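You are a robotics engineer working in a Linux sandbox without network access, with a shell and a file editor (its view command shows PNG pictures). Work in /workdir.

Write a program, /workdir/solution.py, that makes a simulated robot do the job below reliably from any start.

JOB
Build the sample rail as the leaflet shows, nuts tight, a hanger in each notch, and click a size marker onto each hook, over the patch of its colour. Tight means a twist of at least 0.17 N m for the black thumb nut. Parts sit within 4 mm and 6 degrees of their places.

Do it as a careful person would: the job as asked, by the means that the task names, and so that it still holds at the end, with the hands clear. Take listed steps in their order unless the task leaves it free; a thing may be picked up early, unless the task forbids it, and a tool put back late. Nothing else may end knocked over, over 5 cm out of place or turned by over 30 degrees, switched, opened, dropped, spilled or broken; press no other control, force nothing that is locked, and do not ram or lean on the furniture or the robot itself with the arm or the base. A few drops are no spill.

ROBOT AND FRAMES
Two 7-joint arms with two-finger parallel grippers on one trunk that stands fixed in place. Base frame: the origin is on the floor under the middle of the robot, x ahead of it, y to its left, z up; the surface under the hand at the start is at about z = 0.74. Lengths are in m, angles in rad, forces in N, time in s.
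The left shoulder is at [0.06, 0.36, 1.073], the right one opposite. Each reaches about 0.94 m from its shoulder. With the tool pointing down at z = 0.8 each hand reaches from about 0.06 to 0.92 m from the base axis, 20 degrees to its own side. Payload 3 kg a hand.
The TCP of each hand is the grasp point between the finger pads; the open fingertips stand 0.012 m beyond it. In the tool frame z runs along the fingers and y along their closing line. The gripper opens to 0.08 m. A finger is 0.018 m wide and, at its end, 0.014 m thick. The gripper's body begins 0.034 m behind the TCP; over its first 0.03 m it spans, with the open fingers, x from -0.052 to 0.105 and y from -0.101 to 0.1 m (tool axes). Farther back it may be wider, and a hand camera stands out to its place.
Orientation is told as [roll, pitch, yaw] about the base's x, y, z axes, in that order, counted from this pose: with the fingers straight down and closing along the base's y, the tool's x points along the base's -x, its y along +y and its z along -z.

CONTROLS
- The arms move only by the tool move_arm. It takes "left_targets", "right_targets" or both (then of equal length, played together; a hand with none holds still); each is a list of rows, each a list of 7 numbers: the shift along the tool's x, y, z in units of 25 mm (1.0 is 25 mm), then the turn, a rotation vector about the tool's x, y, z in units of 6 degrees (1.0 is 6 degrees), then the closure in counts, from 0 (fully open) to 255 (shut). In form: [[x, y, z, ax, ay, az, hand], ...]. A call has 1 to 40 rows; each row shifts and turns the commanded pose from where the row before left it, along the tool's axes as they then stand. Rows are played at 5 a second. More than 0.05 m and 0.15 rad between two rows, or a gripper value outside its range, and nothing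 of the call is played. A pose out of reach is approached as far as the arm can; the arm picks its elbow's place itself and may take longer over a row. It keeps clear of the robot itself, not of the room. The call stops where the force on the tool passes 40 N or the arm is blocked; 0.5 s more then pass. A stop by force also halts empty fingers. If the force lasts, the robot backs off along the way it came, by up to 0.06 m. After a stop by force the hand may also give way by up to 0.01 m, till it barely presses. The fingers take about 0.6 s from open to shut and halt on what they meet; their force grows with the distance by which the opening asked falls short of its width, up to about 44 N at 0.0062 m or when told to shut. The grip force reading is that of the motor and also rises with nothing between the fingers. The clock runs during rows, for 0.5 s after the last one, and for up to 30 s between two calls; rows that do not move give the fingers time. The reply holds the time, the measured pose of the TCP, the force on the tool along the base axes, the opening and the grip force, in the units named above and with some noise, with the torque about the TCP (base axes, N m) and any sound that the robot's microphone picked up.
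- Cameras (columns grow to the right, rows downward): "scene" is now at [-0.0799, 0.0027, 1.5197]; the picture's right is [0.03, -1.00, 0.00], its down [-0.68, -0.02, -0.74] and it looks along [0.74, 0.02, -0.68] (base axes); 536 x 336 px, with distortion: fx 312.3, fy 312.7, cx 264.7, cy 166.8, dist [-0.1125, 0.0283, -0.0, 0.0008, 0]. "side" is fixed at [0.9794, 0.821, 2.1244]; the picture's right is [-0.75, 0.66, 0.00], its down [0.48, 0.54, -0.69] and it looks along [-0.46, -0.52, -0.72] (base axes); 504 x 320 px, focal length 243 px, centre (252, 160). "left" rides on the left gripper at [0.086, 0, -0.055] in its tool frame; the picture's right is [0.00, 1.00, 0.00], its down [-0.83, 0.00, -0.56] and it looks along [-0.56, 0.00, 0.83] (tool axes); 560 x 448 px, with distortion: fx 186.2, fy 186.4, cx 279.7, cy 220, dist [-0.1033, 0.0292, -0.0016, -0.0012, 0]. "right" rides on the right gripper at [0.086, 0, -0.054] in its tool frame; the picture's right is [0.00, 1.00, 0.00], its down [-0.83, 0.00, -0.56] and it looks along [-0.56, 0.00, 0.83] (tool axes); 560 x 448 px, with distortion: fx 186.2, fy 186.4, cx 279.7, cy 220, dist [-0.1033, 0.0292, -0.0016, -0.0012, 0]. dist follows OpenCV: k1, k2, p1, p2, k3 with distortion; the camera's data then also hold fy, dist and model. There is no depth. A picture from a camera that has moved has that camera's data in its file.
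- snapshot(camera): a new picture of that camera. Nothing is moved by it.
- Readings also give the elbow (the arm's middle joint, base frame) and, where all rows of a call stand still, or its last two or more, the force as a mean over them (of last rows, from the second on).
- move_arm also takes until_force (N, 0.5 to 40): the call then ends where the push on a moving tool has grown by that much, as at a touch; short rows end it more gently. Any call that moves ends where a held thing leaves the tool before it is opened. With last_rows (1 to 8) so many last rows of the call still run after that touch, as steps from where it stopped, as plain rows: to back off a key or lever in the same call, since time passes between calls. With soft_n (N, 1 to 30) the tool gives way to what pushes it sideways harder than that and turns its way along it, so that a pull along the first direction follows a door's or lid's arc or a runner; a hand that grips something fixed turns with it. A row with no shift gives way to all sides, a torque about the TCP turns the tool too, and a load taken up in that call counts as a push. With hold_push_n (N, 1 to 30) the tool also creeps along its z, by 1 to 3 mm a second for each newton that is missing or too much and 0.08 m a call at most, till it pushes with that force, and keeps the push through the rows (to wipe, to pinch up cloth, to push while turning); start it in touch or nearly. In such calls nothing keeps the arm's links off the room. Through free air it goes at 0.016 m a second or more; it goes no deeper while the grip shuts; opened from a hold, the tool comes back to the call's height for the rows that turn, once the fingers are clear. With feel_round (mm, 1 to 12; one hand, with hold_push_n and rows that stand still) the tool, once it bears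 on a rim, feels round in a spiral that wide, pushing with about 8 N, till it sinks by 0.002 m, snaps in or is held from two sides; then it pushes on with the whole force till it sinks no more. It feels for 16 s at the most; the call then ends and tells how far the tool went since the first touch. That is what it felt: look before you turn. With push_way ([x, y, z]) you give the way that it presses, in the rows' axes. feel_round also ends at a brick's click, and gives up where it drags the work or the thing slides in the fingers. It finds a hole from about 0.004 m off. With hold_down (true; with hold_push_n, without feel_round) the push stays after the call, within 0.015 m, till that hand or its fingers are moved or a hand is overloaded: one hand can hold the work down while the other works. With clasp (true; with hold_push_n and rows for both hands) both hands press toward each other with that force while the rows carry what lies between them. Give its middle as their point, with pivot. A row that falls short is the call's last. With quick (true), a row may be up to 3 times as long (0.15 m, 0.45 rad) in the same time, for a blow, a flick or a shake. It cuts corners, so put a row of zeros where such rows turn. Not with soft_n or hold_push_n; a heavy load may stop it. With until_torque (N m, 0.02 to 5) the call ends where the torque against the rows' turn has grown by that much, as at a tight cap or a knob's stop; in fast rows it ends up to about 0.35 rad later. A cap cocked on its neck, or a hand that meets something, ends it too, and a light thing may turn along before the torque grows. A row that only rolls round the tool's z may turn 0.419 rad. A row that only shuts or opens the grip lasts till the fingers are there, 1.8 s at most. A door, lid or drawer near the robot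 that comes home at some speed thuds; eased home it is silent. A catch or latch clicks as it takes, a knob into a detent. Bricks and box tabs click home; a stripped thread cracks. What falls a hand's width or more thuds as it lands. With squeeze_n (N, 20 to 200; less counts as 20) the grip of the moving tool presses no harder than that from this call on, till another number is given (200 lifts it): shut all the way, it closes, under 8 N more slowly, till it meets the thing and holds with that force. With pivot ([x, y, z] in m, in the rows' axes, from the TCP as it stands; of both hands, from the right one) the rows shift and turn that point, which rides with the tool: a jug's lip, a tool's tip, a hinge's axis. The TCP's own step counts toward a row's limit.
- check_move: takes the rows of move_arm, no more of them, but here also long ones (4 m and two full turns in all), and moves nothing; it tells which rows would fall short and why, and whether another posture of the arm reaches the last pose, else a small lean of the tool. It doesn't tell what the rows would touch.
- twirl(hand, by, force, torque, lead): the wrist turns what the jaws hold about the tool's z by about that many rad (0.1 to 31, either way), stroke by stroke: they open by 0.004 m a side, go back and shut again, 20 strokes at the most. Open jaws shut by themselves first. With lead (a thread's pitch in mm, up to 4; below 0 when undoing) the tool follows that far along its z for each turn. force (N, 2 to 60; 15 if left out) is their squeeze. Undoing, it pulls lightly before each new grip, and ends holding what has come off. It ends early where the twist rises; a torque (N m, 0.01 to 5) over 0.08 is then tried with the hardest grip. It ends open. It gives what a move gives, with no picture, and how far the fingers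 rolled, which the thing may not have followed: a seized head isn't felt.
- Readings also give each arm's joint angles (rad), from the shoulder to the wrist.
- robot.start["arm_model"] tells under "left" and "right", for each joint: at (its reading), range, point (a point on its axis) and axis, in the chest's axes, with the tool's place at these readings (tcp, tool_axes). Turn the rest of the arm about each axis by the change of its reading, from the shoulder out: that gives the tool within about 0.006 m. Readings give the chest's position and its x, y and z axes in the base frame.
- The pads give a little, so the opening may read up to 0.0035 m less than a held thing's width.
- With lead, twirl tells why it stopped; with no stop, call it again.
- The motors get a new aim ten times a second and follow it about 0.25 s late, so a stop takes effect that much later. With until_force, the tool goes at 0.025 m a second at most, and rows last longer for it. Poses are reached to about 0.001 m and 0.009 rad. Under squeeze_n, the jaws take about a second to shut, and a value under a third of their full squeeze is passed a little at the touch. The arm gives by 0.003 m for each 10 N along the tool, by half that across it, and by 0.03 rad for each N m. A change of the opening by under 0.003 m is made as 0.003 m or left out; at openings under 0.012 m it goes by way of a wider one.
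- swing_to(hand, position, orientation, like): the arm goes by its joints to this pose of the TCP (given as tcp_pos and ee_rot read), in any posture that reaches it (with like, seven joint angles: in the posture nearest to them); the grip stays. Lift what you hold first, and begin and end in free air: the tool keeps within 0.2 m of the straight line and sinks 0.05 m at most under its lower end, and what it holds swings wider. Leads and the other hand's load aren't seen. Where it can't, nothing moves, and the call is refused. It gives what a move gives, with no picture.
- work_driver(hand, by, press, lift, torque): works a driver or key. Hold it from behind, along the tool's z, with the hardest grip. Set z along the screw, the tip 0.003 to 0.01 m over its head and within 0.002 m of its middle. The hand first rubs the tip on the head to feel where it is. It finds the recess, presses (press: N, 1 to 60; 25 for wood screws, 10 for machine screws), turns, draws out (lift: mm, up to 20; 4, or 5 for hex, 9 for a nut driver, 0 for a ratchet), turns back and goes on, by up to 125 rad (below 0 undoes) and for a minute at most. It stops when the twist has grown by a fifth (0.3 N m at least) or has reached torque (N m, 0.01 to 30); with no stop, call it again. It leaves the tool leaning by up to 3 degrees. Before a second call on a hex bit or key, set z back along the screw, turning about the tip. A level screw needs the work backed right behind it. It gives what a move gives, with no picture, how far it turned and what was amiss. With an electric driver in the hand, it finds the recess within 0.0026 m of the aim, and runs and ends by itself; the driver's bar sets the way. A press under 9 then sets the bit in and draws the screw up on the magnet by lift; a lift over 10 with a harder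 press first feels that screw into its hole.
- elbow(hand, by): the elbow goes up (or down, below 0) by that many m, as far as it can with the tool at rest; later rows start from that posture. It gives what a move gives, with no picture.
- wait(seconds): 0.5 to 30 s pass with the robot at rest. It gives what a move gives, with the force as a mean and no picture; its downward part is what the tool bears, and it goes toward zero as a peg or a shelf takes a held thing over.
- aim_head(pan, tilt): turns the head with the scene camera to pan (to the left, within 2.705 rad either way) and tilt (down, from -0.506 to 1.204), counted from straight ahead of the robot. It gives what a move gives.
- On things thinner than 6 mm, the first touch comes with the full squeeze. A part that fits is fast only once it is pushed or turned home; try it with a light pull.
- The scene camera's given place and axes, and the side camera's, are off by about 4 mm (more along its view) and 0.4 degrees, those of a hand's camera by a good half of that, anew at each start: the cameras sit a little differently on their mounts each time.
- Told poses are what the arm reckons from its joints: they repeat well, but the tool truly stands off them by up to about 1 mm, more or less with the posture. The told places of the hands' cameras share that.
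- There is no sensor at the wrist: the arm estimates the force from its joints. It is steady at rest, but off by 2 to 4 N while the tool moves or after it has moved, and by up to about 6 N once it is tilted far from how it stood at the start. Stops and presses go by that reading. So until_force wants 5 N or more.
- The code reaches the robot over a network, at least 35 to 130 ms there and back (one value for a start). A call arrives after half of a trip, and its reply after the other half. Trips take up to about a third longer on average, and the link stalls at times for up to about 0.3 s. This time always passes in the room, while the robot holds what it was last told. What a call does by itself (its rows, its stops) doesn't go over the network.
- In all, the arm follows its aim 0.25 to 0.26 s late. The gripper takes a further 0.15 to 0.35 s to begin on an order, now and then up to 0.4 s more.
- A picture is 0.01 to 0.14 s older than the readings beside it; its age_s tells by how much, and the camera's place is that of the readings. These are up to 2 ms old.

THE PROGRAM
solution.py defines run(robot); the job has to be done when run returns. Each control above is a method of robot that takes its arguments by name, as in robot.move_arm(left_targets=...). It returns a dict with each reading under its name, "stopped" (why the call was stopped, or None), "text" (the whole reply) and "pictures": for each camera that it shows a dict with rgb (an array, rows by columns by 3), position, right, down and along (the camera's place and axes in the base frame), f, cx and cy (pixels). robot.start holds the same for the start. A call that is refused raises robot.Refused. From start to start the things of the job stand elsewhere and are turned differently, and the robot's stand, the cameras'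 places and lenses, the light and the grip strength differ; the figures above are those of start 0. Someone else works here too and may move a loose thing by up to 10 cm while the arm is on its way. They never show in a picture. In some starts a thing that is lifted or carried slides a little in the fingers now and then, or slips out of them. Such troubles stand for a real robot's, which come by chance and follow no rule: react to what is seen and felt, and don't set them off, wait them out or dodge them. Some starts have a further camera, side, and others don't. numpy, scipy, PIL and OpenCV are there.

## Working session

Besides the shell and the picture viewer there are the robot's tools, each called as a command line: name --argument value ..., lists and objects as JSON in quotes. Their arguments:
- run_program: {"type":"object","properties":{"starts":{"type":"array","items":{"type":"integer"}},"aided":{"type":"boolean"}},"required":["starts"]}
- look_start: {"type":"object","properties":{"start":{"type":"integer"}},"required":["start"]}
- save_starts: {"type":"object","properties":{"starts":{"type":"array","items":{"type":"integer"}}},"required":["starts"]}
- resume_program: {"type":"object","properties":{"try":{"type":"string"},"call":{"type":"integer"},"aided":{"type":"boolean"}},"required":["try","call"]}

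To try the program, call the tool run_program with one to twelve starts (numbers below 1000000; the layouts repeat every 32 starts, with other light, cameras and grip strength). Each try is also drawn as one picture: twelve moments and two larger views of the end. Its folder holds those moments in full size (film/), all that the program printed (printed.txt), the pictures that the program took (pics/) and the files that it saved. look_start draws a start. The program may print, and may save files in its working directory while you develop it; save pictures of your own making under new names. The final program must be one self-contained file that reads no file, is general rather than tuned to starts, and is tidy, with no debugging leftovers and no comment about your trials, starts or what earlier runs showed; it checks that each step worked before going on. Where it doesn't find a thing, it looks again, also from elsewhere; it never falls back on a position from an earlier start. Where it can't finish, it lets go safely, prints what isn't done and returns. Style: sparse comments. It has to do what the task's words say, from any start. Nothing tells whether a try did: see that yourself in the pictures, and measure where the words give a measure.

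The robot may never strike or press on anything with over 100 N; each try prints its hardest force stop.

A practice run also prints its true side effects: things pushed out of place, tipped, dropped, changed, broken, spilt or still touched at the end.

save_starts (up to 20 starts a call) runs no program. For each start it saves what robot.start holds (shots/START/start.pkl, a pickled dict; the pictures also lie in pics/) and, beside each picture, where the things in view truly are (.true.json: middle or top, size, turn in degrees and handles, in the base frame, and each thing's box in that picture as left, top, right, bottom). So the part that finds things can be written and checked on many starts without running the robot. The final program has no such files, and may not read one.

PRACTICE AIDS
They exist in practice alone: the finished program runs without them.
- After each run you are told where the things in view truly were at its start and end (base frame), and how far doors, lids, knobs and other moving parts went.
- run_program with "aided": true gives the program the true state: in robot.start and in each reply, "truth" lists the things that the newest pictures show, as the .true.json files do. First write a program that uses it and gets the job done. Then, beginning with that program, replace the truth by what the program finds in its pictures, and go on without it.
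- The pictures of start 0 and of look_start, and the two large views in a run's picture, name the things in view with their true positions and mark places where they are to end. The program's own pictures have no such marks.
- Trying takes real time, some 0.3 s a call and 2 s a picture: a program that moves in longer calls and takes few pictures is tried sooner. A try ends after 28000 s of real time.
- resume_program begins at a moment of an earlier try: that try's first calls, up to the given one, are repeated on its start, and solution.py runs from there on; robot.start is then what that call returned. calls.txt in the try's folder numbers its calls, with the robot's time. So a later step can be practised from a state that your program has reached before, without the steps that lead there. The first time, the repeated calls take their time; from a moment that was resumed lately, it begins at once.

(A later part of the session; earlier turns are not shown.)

```bash
cd /workdir && cat src/10_geometry.py src/20_views.py
```

```text
"""Builds the sample rail: foot, posts, notched rail, thumb nuts, hangers and size markers."""
import itertools

import cv2
import numpy as np
from scipy import ndimage, sparse
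from scipy.optimize import least_squares, linear_sum_assignment
from scipy.sparse.csgraph import dijkstra
from scipy.spatial import ConvexHull
from scipy.spatial.transform import Rotation

MM = 0.001
DEG = np.pi / 180
X, Y, Z = np.eye(3)
TOOL_DOWN = np.diag([-1.0, 1.0, -1.0])


class Trouble(Exception):
    """A step did not work."""


# ---------------------------------------------------------------- poses (4 x 4 matrices)

def rot(vector):
    return cv2.Rodrigues(np.asarray(vector, float))[0]


def rotvec(matrix):
    return Rotation.from_matrix(matrix[:3, :3]).as_rotvec()


def frame(place=(0, 0, 0), axes=np.eye(3)):
    pose = np.eye(4)
    pose[:3, :3], pose[:3, 3] = axes, place
    return pose


def shift(x=0.0, y=0.0, z=0.0):
    return frame((x, y, z))


def turn(axis, angle):
    return frame(axes=rot(np.asarray(axis) * angle))


def flat(x, y, z, yaw):
    return frame((x, y, z), rot(Z * yaw))


def inv(pose):
    return frame(-pose[:3, :3].T @ pose[:3, 3], pose[:3, :3].T)


def apply(pose, points):
    return np.asarray(points) @ pose[:3, :3].T + pose[:3, 3]


def unit(vectors):
    vectors = np.asarray(vectors, float)
    return vectors / np.maximum(np.linalg.norm(vectors, axis=-1, keepdims=True), 1e-12)


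def wrap(angle, period=2 * np.pi):
    return (angle + period / 2) % period - period / 2


def heading(vector):
    return np.arctan2(vector[1], vector[0])


def angle_between(a, b):
    return np.arccos(np.clip(unit(a) @ unit(b), -1, 1))


def aligning(a, b):
    """The least rotation that takes direction a to b."""
    return rot(unit(np.cross(a, b)) * angle_between(a, b))


def distance(a, b):
    return np.linalg.norm(a[:3, 3] - b[:3, 3])


def tool_pose(place, yaw=0.0, pitch=0.0):
    return frame(place, rot(Z * yaw) @ rot(Y * pitch) @ TOOL_DOWN)


# ---------------------------------------------------------------- shapes of the parts (given in mm)

def box(xs, ys, zs):
    return np.array(list(itertools.product(xs, ys, zs)), float)


def ring(radius, z, x=0.0, sides=12):
    a = np.linspace(0, 2 * np.pi, sides + 1)
    return np.c_[x + radius * np.cos(a), radius * np.sin(a), np.full(sides + 1, z)]


def drum(radius, bottom, top, x=0.0):
    return np.r_[ring(radius, bottom, x), ring(radius, top, x)]


def slab(outline, thickness):
    return np.array([(x, y, z) for x, z in outline for y in (-thickness / 2, thickness / 2)], float)


def square(x, y, z, half_x, half_y):
    return [(x + i * half_x, y + j * half_y, z) for i, j in ((-1, -1), (1, -1), (1, 1), (-1, 1), (-1, -1))]


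class Shape:
    """A union of convex solids and of lines drawn on them, with sample points along all edges."""

    def __init__(self, solids, lines=(), step=2.0):
        hulls = [ConvexHull(np.asarray(s, float) * MM) for s in solids]
        self.planes = [np.unique(h.equations.round(7), axis=0) for h in hulls]
        self.corners = np.concatenate([h.points[h.vertices] for h in hulls] or [np.zeros((1, 3))])
        self.middle = (self.corners.min(0) + self.corners.max(0)) / 2
        self.radius = np.linalg.norm(self.corners - self.middle, axis=1).max()
        self.step = step * MM
        rows = []
        for k, hull in enumerate(hulls):
            for i, neighbours in enumerate(hull.neighbors):
                for j in neighbours[neighbours > i]:
                    normals = hull.equations[[i, j], :3]
                    if normals[0] @ normals[1] < 0.99:
                        ends = hull.points[np.intersect1d(hull.simplices[i], hull.simplices[j])]
                        edge = self._samples(*ends, normals)
                        for other in self.planes[:k] + self.planes[k + 1:]:
                            edge = edge[(edge[:, :3] @ other[:, :3].T + other[:, 3]).max(1) > 0.05 * MM]
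                        rows.append(edge)
        for line in lines:
            line = np.asarray(line, float) * MM
            rows += [self._samples(a, b, np.zeros((2, 3))) for a, b in zip(line, line[1:])]
        rows = np.concatenate(rows)
        self.points, self.tangents, self.normals = rows[:, :3], rows[:, 3:6], rows[:, 6:].reshape(-1, 2, 3)
        self.sharp = (self.normals[:, 0] * self.normals[:, 1]).sum(1) < 0.6

    def _samples(self, a, b, normals):
        n = max(1, round(np.linalg.norm(b - a) / self.step))
        points = a + np.outer((np.arange(n) + 0.5) / n, b - a)
        return np.c_[points, np.tile(np.r_[(b - a) / n, normals.ravel()], (n, 1))]

    def gap(self, points):
        """A lower bound of each point's distance from the shape, below 0 inside."""
        return np.min([(points @ p[:, :3].T + p[:, 3]).max(-1) for p in self.planes], axis=0)

    def hides(self, points, eye, margin):
        """Which of the points the shape, grown by margin, hides from the eye."""
        hidden = np.zeros(len(points), bool)
        for p in self.planes:
            near = points @ p[:, :3].T + p[:, 3] - margin
            rate = (eye - points) @ p[:, :3].T + 1e-12
            enter = np.where(rate < 0, -near / rate, 0).max(1)
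            leave = np.where(rate > 0, -near / rate, 1).min(1)
            hidden |= enter < leave
        return hidden


SOCKET_X, SOCKET_TOP, PLATE_TOP = 148 * MM, 39 * MM, 10 * MM
POST_LENGTH, STUD_LENGTH, EYE_HEIGHT, NOTCH_FLOOR = 160 * MM, 26 * MM, 14 * MM, 12 * MM
NUT_HEIGHT, BOARD_TOP, RIB_TOP = 12 * MM, 8 * MM, 16 * MM
HANGER_DROP, HANGER_PITCH = 116 * MM, 36 * MM
NOTCHES = (np.arange(6) - 2.5) * 40 * MM
PATCHES = np.array([(x, -46 * MM, PLATE_TOP) for x in NOTCHES])

FOOT = Shape([box((-172, 172), (-60, 60), (0, 10))]
             + [box((x - 13.5, x + 13.5), (-13.5, 13.5), (10, 39)) for x in (-148, 148)],
             [square(x / MM, -46, 10, 9.5, 8.5) for x in NOTCHES], step=3)
POST = Shape([box((-9, 9), (-9, 9), (0, 160)), drum(2.5, 160, 186)])
RAIL = Shape([box((-137, 137), (-5, 5), (0, 12))]
             + [box((x - 11, x + 11), (-9, 9), (0, 14)) for x in (-148, 148)]
             + [slab([(x - 15, 12), (x + 15, 12), (x + 9, 18), (x - 9, 18)], 10) for x in range(-120, 121, 40)],
             [ring(4.2, z, x) for x in (-148, 148) for z in (0, 14)])
NUT = Shape([drum(12.2, -6, 6)], [ring(3, z) for z in (-6, 6)])
MARKER = Shape([box((-14, 14), (-8, 8), (-10, 10))], step=1.5)
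HANGER = Shape([slab(outline, 7) for outline in (
    [(-116, -116), (116, -116), (117, -109), (-117, -109)],
    [(-19, -61), (19, -61), (19, -49.5), (-19, -49.5)],
    [(-10, -49.5), (4, -49.5), (-8, -26), (-17, -26)],
    [(-17, -26), (-8, -26), (-5.5, 0), (-13.5, 0)],
    [(-13.5, 0), (13.5, 0), (12, 6), (-12, 6)],
    [(5.5, 0), (13.5, 0), (14, -12), (8, -14)],
    *([(s * 19, -61), (s * 19, -49.5), (s * 117, -85), (s * 112, -95)] for s in (-1, 1)),
    *([(s * 117, -85), (s * 120, -94), (s * 117, -109), (s * 112, -109), (s * 112, -95)] for s in (-1, 1)))]
    + [slab([(-8, 6), (8, 6), (6, 13), (-6, 13)], 4)])
BOARD = Shape([box((-170, 170), (-100, 100), (0, 8))], step=6)
RACK = Shape([box((-130, 130), (-115, 115), (0, 8))], step=6)


def hand_solids(gap):
    """The gripper in its tool frame: fingers, body, side box, camera and stalk."""
    g = gap / MM / 2
    tips = [box((-10, 10), (s * g, s * (g + 13.5)), (-7, 11.5)) for s in (-1, 1)]
    shanks = [np.r_[box((-10, 10), (s * (g + 8), s * (g + 14)), (-7,)),
                    box((-11, 11), (s * (g + 10), s * (g + 27)), (-25, -34))] for s in (-1, 1)]
    return tips + shanks + [
        box((-23, 23), (-102, 102), (-120, -34)), box((-52, -23), (-17, 17), (-85, -44)),
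        slab([(89, -48), (108, -70), (92, -86), (72, -62)], 28), slab([(80, -64), (80, -80), (23, -104), (23, -90)], 14)]


# ---------------------------------------------------------------- pictures

class View:
    """A picture with its camera. `blocks` lists (shape, pose) of what rides in front of the lens."""

    def __init__(self, picture, mount=np.eye(4), blocks=()):
        u, _, v = np.linalg.svd(np.array([picture['right'], picture['down'], picture['along']], float).T)
        self.told = frame(picture['position'], u @ v)
        self.pose = self.told @ mount
        self.focal = np.array([picture['f'], picture.get('fy', picture['f'])], float)
        self.centre = np.array([picture['cx'], picture['cy']], float)
        self.lens = np.array(picture.get('dist', np.zeros(5)), float)
        self.rgb = np.asarray(picture['rgb'], np.float32)
        self.size = np.array(self.rgb.shape[1::-1])
        self.blocks = list(blocks)
        log = np.log(cv2.GaussianBlur(self.rgb, (0, 0), 0.6) + 20)
        self.slopes = [cv2.Scharr(log, cv2.CV_32F, *d) / 32 for d in ((1, 0), (0, 1))]
        self.grain = max(3 * np.median(np.linalg.norm(self.slopes[0], axis=2)), 0.02)

    @property
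    def eye(self):
        return self.pose[:3, 3]

    def pixels(self, points, pose=None):
        q = apply(inv(self.pose if pose is None else pose), points)
        x, y = np.moveaxis(np.clip(q[..., :2] / np.maximum(q[..., 2:], 1e-4), -3, 3), -1, 0)
        k1, k2, p1, p2, k3 = self.lens
        r = x * x + y * y
        radial = 1 + r * (k1 + r * (k2 + r * k3))
        return np.stack([x * radial + 2 * p1 * x * y + p2 * (r + 2 * x * x),
                         y * radial + p1 * (r + 2 * y * y) + 2 * p2 * x * y], -1) * self.focal + self.centre

    def sees(self, points, others=()):
        uv = self.pixels(points)
        seen = (uv > 3).all(1) & (uv < self.size - 4).all(1) & (apply(inv(self.pose), points)[:, 2] > 0.01)
        for shape, pose in [*self.blocks, *others]:
            back = inv(pose)
            seen[seen] = ~shape.hides(apply(back, points[seen]), apply(back, self.eye), 0.7 * MM)
        return seen

    def read(self, image, uv):
        uv = uv.astype(np.float32)
        return cv2.remap(image, uv[..., 0], uv[..., 1], cv2.INTER_LINEAR, borderMode=cv2.BORDER_REPLICATE)

    def colours(self, points):
        return self.read(self.rgb, self.pixels(points))

    def edges(self, uv, normals, reach):
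        """Offsets and strengths (0 to 1) of the clearest edges along each normal."""
        offsets = np.arange(-reach - 1, reach + 1.1, 0.5)
        line = uv[:, None] + offsets[None, :, None] * normals[:, None]
        gx, gy = (self.read(s, line) for s in self.slopes)
        nx, ny = normals[:, 0, None, None], normals[:, 1, None, None]
        rise = np.linalg.norm(gx * nx + gy * ny, axis=2)
        clear = np.maximum(rise - np.linalg.norm(gy * nx - gx * ny, axis=2), 0)[:, 2:-2]
        before, here, after = rise[:, :-4], rise[:, 2:-2], rise[:, 4:]
        peak = (here >= rise[:, 1:-3]) & (here > rise[:, 3:-1]) & (here > (before + after) / 2)
        exact = offsets[2:-2] + np.clip((after - before) / (2 * (2 * here - before - after) + 1e-9), -0.6, 0.6)
        strength = peak * clear ** 2 / (clear ** 2 + 2 * self.grain ** 2)
        best = np.argsort(-strength, axis=1)[:, :8]
        return np.take_along_axis(exact, best, 1), np.take_along_axis(strength, best, 1)


def outline(shape, pose, view, others=()):
    """The shape's edge points that the view shows, their normals in the picture and their weights."""
    eye = apply(inv(pose), view.eye)
    facing = (shape.normals * unit(eye - shape.points)[:, None]).sum(2) >= 0
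    keep = (facing[:, 0] != facing[:, 1]) | (facing.all(1) & shape.sharp)
    keep[keep] = ~shape.hides(shape.points[keep], eye, -0.05 * MM)
    keep[keep] = view.sees(apply(pose, shape.points[keep]), others)
    points, along = shape.points[keep], shape.tangents[keep]
    step = view.pixels(apply(pose, points + along / 2)) - view.pixels(apply(pose, points - along / 2))
    return points, unit(step) @ [[0, 1], [-1, 0]], np.minimum(np.linalg.norm(step, axis=1) / 3, 1.5)


def fit(shape, start, views, shifts, turns, axes=None, others=(), tries=120):
    """The pose near `start` whose edges match the views best, and the share of its edges that match.

    shifts (mm) and turns (degrees) tell how far off `start` may be, along and about `axes`
    (by default the base axes, at the shape's middle).
    """
    axes = frame(apply(start, shape.middle)) if axes is None else axes
    spread = np.r_[np.broadcast_to(shifts, 3) * MM, np.broadcast_to(turns, 3) * DEG]
    random = np.random.default_rng(0)
    state, score = np.zeros(6), 0.0

    def posed(d):
        return axes @ frame(d[:3] * spread[:3], rot(d[3:] * spread[3:])) @ inv(axes) @ start

    for scatter, count in ((1.0, tries), (0.25, tries // 4), (0.0, 1), (0.0, 1)):
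        poses = [posed(state + 0.01 * d) for d in np.r_[np.zeros((1, 6)), np.eye(6)]]
        found = []
        for view in views:
            points, normals, weights = outline(shape, poses[0], view, others)
            stride = 1 + len(points) // 400 if scatter else 1
            points, normals, weights = points[::stride], normals[::stride], weights[::stride] * stride
            if len(points):
                uv = np.array([view.pixels(apply(p, points)) for p in poses])
                rates = ((uv[1:] - uv[0]) * normals).sum(2).T / 0.01
                reach = int(np.clip(2.5 * scatter * np.percentile(np.linalg.norm(rates, axis=1), 90), 4, 50))
                found.append((rates, weights, *view.edges(uv[0], normals, reach)))
        if not found:
            return start, 0.0
        rates, weights, offsets, strengths = (np.concatenate(a).astype(np.float32) for a in zip(*found))
        steps = random.uniform(-1.7, 1.7, (count, 6)) * scatter * (spread > 0)
        steps[0] = 0
        widest = np.clip(0.3 * scatter * np.median(np.linalg.norm(rates, axis=1)), 1.0, 5.0)
        outer = (rates[:, :, None] * rates[:, None, :]).reshape(-1, 36)
        for blur in np.geomspace(widest, 0.7, 9):
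            miss = offsets - (steps.astype(np.float32) @ rates.T)[:, :, None]
            match = strengths * np.exp(miss * miss * np.float32(-0.5 / blur ** 2))
            share = match * (weights / (match.sum(2) + 0.15))[:, :, None] * np.float32(0.25 / blur ** 2)
            normal = (share.sum(2) @ outer).reshape(-1, 6, 6) + np.eye(6)
            steps = np.linalg.solve(normal, ((share * offsets).sum(2) @ rates - state)[:, :, None])[:, :, 0]
        miss = offsets - (steps @ rates.T)[:, :, None]
        scores = (strengths * np.exp(-0.5 * miss ** 2)).max(2) @ weights / (weights.sum() + 5)
        best = np.argmax(scores - 0.005 * ((state + steps) ** 2).sum(1))
        state, score = state + steps[best], scores[best]
    return posed(state), score
```

```bash
cd /workdir && cat dev/lib1.py dev/sv.py dev/dv.py tmp/tr.py tmp/f1.py tmp/m1.py dev/mont.py
```

```text
import numpy as np, cv2, time, pickle
from scipy.spatial.transform import Rotation as Rot
R0=np.diag([-1.,1,-1]); rad=np.radians
def rot(v): return Rot.from_rotvec(np.array(v,float)).as_matrix()
def rpy2R(r): return Rot.from_euler('xyz',r).as_matrix()@R0
def R2rpy(R): return Rot.from_matrix(R@R0.T).as_euler('xyz')
def ori(yaw=0,pitch=0,roll=0): return rpy2R(np.radians([roll,pitch,yaw]))
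def wrap(a): return (a+np.pi)%(2*np.pi)-np.pi
SH={'left':np.array([.06,.36,1.073]),'right':np.array([.06,-.36,1.073])}
def split(h,p,R):
    z=R[:,2]; ax=np.cross([0,0,-1.],z); n=np.linalg.norm(ax)
    sw=ax/n*np.arctan2(n,-z[2]) if n>1e-9 else np.zeros(3)
    M=rot(sw).T@R@R0.T; mid=np.arctan2(p[1]-SH[h][1],p[0]-.06)+(rad(45) if h=='right' else -rad(45))
    return sw,mid+wrap(np.arctan2(M[1,0],M[0,0])-mid)
class Bot:
    def __init__(s,robot):
        s.r=robot; s.last=robot.start; s.g={h:(0 if s.last[h+'_finger_gap']>0.075 else 255) for h in SH}
        s.cmd={h:s.pose(h) for h in SH}
    def pose(s,h): return np.array(s.last[h+'_tcp_pos']),rpy2R(s.last[h+'_ee_rot'])
    def rows(s,h,p,R,step=0.04,astep=0.13,start=None):
        p0,Ra=start or s.cmd[h]; p=np.array(p,float)
        w0,y0=split(h,p0,Ra); w1,y1=split(h,p,R)
        n=max(1,int(np.ceil(max(np.linalg.norm(p-p0)/step,(np.linalg.norm(w1-w0)+abs(y1-y0))/astep))))
        rows=[];Rc=Ra
        for i in range(1,n+1):
            t=i/n; Rn=rot(w0+t*(w1-w0))@rot([0,0,y0+t*(y1-y0)])@R0
            rows.append([*(Rc.T@(p-p0)/n/0.025),*(Rot.from_matrix(Rc.T@Rn).as_rotvec()/rad(6)),s.g[h]]); Rc=Rn
        return [[float(x) for x in r] for r in rows]
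    def go(s,h,p=None,R=None,step=0.04,astep=0.13,g=None,hold=0,**k):
        if R is None: R=s.cmd[h][1]
        if p is None: p=s.cmd[h][0]
        if g is not None: s.g[h]=g
        rows=s.rows(h,p,R,step,astep)+[[0,0,0,0,0,0,s.g[h]]]*hold
        s.cmd[h]=(np.array(p,float),R)
        for i in range(0,len(rows),40):
            s.last=s.r.move_arm(**{h+'_targets':rows[i:i+40]},**k)
            if s.last['stopped'] or 'out of reach' in s.last['text']: s.cmd[h]=s.pose(h); break
        return s.last
    def snap(s,c):
        r=s.r.snapshot(camera=c); s.last=r; return r['pictures'][c]
    def show(s,h,tag=''):
        r=s.last; p,R=s.pose(h); pc,Rc=s.cmd[h]
        known=('time','left_','right_','chest','head','left joints','right joints')
        print(tag,r['time'],r[h+'_tcp_pos'],'e',np.round((p-pc)*1e3,1),np.round(Rot.from_matrix(R@Rc.T).as_rotvec()*1e3).astype(int),'F',r[h+'_ft_force'],r[h+'_wrist_torque'],'g',r[h+'_finger_gap'],r[h+'_gripper_force'],[l for l in r['text'].split('\n') if not l.startswith(known)])
    def tr(s,name):
        for t in s.last.get('truth',[]):
            if name in t['name']: print('   T',t['name'],t['centre'],t['yaw'],t['tilt'])
"""dev helpers on top of the src modules"""
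import glob,json,pickle,sys,re,time
sys.path.insert(0,'/workdir/dev'); sys.path.insert(0,'/workdir/tmp')
from mont import mont
exec(compile(''.join(open(f).read() for f in sorted(glob.glob('/workdir/src/*.py'))),'/workdir/tmp/all.py','exec'))
open('/workdir/tmp/all.py','w').write(''.join(open(f).read() for f in sorted(glob.glob('/workdir/src/*.py'))))
np.set_printoptions(precision=4,suppress=True,linewidth=160)
def load(f):
    d=json.load(open(f[:-4]+'.json')); d['rgb']=cv2.imread(f)[:,:,::-1].copy(); return d
def draw(view,items,s=3,pad=25,gain=1.0,others=(),full=False,text=''):
    im=cv2.resize(np.clip(view.rgb[:,:,::-1]*gain,0,255).astype(np.uint8),None,fx=s,fy=s,interpolation=cv2.INTER_CUBIC); U=[]
    for k,(sh,T) in enumerate(items):
        p,n,w=outline(sh,T,view,others); uv=(view.pixels(apply(T,p))+0.5)*s-0.5; U.append(uv)
        for q in uv: cv2.circle(im,(int(round(q[0]*4)),int(round(q[1]*4))),3,[(255,0,255),(0,255,0),(255,255,0)][k%3],-1,cv2.LINE_AA,2)
    if not full and sum(map(len,U)):
        U=np.concatenate(U); a=np.maximum(U.min(0)-pad*s,0).astype(int); b=(U.max(0)+pad*s).astype(int); im=im[a[1]:b[1],a[0]:b[0]].copy()
    cv2.putText(im,text,(2,12),0,0.45,(0,255,255),1)
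    return im
def fitbox(im,w,h):
    s=min(w/im.shape[1],h/im.shape[0]); return cv2.resize(im,None,fx=s,fy=s,interpolation=cv2.INTER_AREA if s<1 else cv2.INTER_CUBIC)
def show(T): return '%s %s'%(np.round(T[:3,3]*1e3,1),np.round(Rotation.from_matrix(T[:3,:3]).as_euler('xyz',degrees=True),1))
import json,glob,cv2,numpy as np,sys
from scipy.spatial.transform import Rotation as Rot
from scipy.optimize import least_squares
sys.path.insert(0,'/workdir/dev')
from mont import mont
def load(f):
    d=json.load(open(f[:-4]+'.json')); d['rgb']=cv2.imread(f)[:,:,::-1].copy(); d['file']=f
    return d
class Cam:
    def __init__(s,d,corr=None):
        s.d=d; s.rgb=d['rgb']; R=np.array([d['right'],d['down'],d['along']],float).T
        u,_,v=np.linalg.svd(R); s.R=u@v; s.p=np.array(d['position'],float)
        if corr is not None:
            s.p=s.p+s.R@corr[:3]; s.R=s.R@Rot.from_rotvec(corr[3:]).as_matrix()
        s.f=np.array([d['f'],d.get('fy',d['f'])]); s.c=np.array([d['cx'],d['cy']]); s.k=np.array(d.get('dist',[0]*5),float)
    def dist(s,x,y):
        k1,k2,p1,p2,k3=s.k; r=x*x+y*y; g=1+r*(k1+r*(k2+r*k3))
        return x*g+2*p1*x*y+p2*(r+2*x*x), y*g+p1*(r+2*y*y)+2*p2*x*y
    def px(s,P):
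        q=(np.asarray(P)-s.p)@s.R; z=np.maximum(q[...,2],1e-4)
        return np.stack(s.dist(q[...,0]/z,q[...,1]/z),-1)*s.f+s.c
    def ray(s,uv):
        t=(np.asarray(uv,float)-s.c)/s.f; x=t.copy()
        for _ in range(40): x=x+0.7*(t-np.stack(s.dist(x[...,0],x[...,1]),-1))
        return np.concatenate([x,np.ones_like(x[...,:1])],-1)@s.R.T
    def hit(s,uv,z):
        r=s.ray(uv); return s.p+r*((z-s.p[2])/r[...,2:])
    def rect(s,o,ex,ey,xr,yr,res):
        X,Y=np.meshgrid(np.arange(xr[0],xr[1]+1e-9,res),np.arange(yr[1],yr[0]-1e-9,-res))
        P=np.array(o)+X[...,None]*np.array(ex)+Y[...,None]*np.array(ey); uv=s.px(P).astype(np.float32)
        return cv2.remap(s.rgb,uv[...,0],uv[...,1],cv2.INTER_CUBIC)
def grid(im,xr,yr,res,step=0.01,gain=1):
    im=np.ascontiguousarray(np.clip(im[:,:,::-1].astype(float)*gain,0,255).astype(np.uint8)); o=im.copy()
    for x in np.arange(np.ceil(xr[0]/step),xr[1]/step+1e-6):
        u=int(round((x*step-xr[0])/res)); cv2.line(o,(u,0),(u,im.shape[0]),(255,255,0),1); cv2.putText(im,str(int(round(x*step*1000))),(u+2,12),0,0.4,(0,255,255),1);cv2.putText(o,str(int(round(x*step*1000))),(u+2,12),0,0.4,(0,255,255),1)
    for y in np.arange(np.ceil(yr[0]/step),yr[1]/step+1e-6):
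        v=int(round((yr[1]-y*step)/res)); cv2.line(o,(0,v),(im.shape[1],v),(255,255,0),1); cv2.putText(im,str(int(round(y*step*1000))),(2,v-2),0,0.4,(0,255,255),1);cv2.putText(o,str(int(round(y*step*1000))),(2,v-2),0,0.4,(0,255,255),1)
    return cv2.addWeighted(im,0.7,o,0.3,0)
import json,glob,pickle,sys
def truth(i):
    out={}
    for f in glob.glob(f'/workdir/shots/{i}/pics/*.true.json'):
        for t in json.load(open(f))['things']:
            out[(t['name'],tuple(t['centre']))]=t
    return list(out.values())
if __name__=='__main__':
    for i in range(32):
        T=truth(i)
        s=pickle.load(open(f'/workdir/shots/{i}/start.pkl','rb'))
        f=lambda n:[(t['centre'],t['yaw'],t['tilt']) for t in T if n in t['name']]
        print(i,'foot',f('foot'),'rail',f('notched'), 'h',f('hanger')[0], len(f('hanger')), list(s['pictures']))
        print('    post',f('post'),'nut',f('nut'))
        print('    ',[(t['name'][:3],t['centre'],t['yaw'],t['tilt']) for t in T if 'marker' in t['name']])
import sys; sys.path.insert(0,'/workdir/dev')
from sv import *
def PADS(g,a=9,t=10.5,b=-6.5,f=9,k=-9):
    return Shape([],[l for s in(-1,1) for l in ([(f,s*(g+3),t),(f,s*(g+a),t),(f,s*(g+a),b),(k,s*(g+a),b),(k,s*(g+1),b)],)],step=1)
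out=[];ims=[]
P=PADS(40)
t=time.time()
for i in range(32):
  s=pickle.load(open(f'shots/{i}/start.pkl','rb'))
  for h in('left','right'):
    v=View(s['pictures'][h]); T=frame(s[h+'_tcp_pos'],Rotation.from_euler('xyz',s[h+'_ee_rot']).as_matrix()@TOOL_DOWN)
    F,sc=fit(P,T,[v],2.5,0.3,axes=T); D=inv(T)@F; out.append([*D[:3,3]*1e3,*rotvec(D)/DEG,sc])
    if i<2: ims.append(draw(v,[(P,F)],4,8,1.5))
out=np.array(out); print(time.time()-t); print(out[:2]); print(out.mean(0),out.std(0),out[:,6].min()); print(out[::2].mean(0),out[1::2].mean(0))
x=np.load('tmp/corr0.npy'); s=pickle.load(open(f'shots/0/start.pkl','rb'))
for h,c in (('left',x[5:11]),('right',x[11:17])):
    v=View(s['pictures'][h],frame(c[:3],rot(c[3:]))); T=frame(s[h+'_tcp_pos'],Rotation.from_euler('xyz',s[h+'_ee_rot']).as_matrix()@TOOL_DOWN)
    F,sc=fit(P,T,[v],2.5,0.3,axes=T); print(h,show(inv(T)@F))
mont(ims,'tmp/a.png',2)
import sys; sys.path.insert(0,'/workdir/dev')
from dv import *
x=np.load('tmp/corr0.npy'); C={'left':x[5:11],'right':x[11:17]}
def cam(f): return Cam(load(f),C[f.split('_')[-1][:-4]])
a=x[2]; u=np.array([np.cos(a),np.sin(a),0]); v=np.array([-u[1],u[0],0])
if __name__=='__main__':
  ims=[]
  for f,z,xr,yr in [('runs/004_start0/pics/023_right.png',0.7505,(0.075,0.185),(-0.07,0.07)),('runs/004_start0/pics/023_right.png',0.779,(0.075,0.185),(-0.07,0.07)),('runs/005_start0/pics/012_right.png',0.7505,(-0.185,-0.075),(-0.07,0.07)),('runs/005_start0/pics/012_right.png',0.779,(-0.185,-0.075),(-0.07,0.07))]:
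    ims.append(grid(cam(f).rect([x[0],x[1],z],u,v,xr,yr,0.00025),xr,yr,0.00025,gain=1.8))
  top=np.hstack(ims)
  c=cam('runs/004_start0/pics/020_right.png'); xr=(0.56,0.90); yr=(-0.155,-0.12)
  b=grid(c.rect([0,0,0.756],[1,0,0],[0,1,0],xr,yr,0.0002),xr,yr,0.0002)
  c=cam('runs/004_start0/pics/035_left.png'); xr=(-0.135,0.135); yr=(0.74,0.89)
  h=grid(c.rect([0.738,0.2695,0],[1,0,0],[0,0,1],xr,yr,0.0002),xr,yr,0.0002,gain=1.3)
  W=max(i.shape[1] for i in (top,b,h))
  cv2.imwrite('tmp/a.png',np.vstack([np.pad(i,((0,4),(0,W-i.shape[1]),(0,0))) for i in (top,b,h)]))
import sys,cv2,numpy as np,glob
def mont(files,out,cols=3,s=1.0,crop=None):
    ims=[]
    for f in files:
        im=cv2.imread(f) if isinstance(f,str) else f
        if crop: im=im[crop[1]:crop[3],crop[0]:crop[2]]
        im=cv2.resize(im,None,fx=s,fy=s,interpolation=cv2.INTER_CUBIC if s>=1 else cv2.INTER_AREA)
        if isinstance(f,str): cv2.putText(im,f.split('/')[-1][:-4],(3,14),0,0.5,(0,255,255),1)
        ims.append(im)
    H=max(i.shape[0] for i in ims);W=max(i.shape[1] for i in ims)
    o=np.zeros((H*((len(ims)+cols-1)//cols),W*cols,3),np.uint8)
    for k,i in enumerate(ims): o[k//cols*H:k//cols*H+i.shape[0],k%cols*W:k%cols*W+i.shape[1]]=i
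    cv2.imwrite(out,o)
if __name__=='__main__':
    import argparse
    a=argparse.ArgumentParser(); a.add_argument('f',nargs='+'); a.add_argument('-o',default='/workdir/tmp/a.png'); a.add_argument('-c',type=int,default=3); a.add_argument('-s',type=float,default=1); a.add_argument('-r',default=None)
    a=a.parse_args(); mont(a.f,a.o,a.c,a.s,[int(x) for x in a.r.split(',')] if a.r else None)
```

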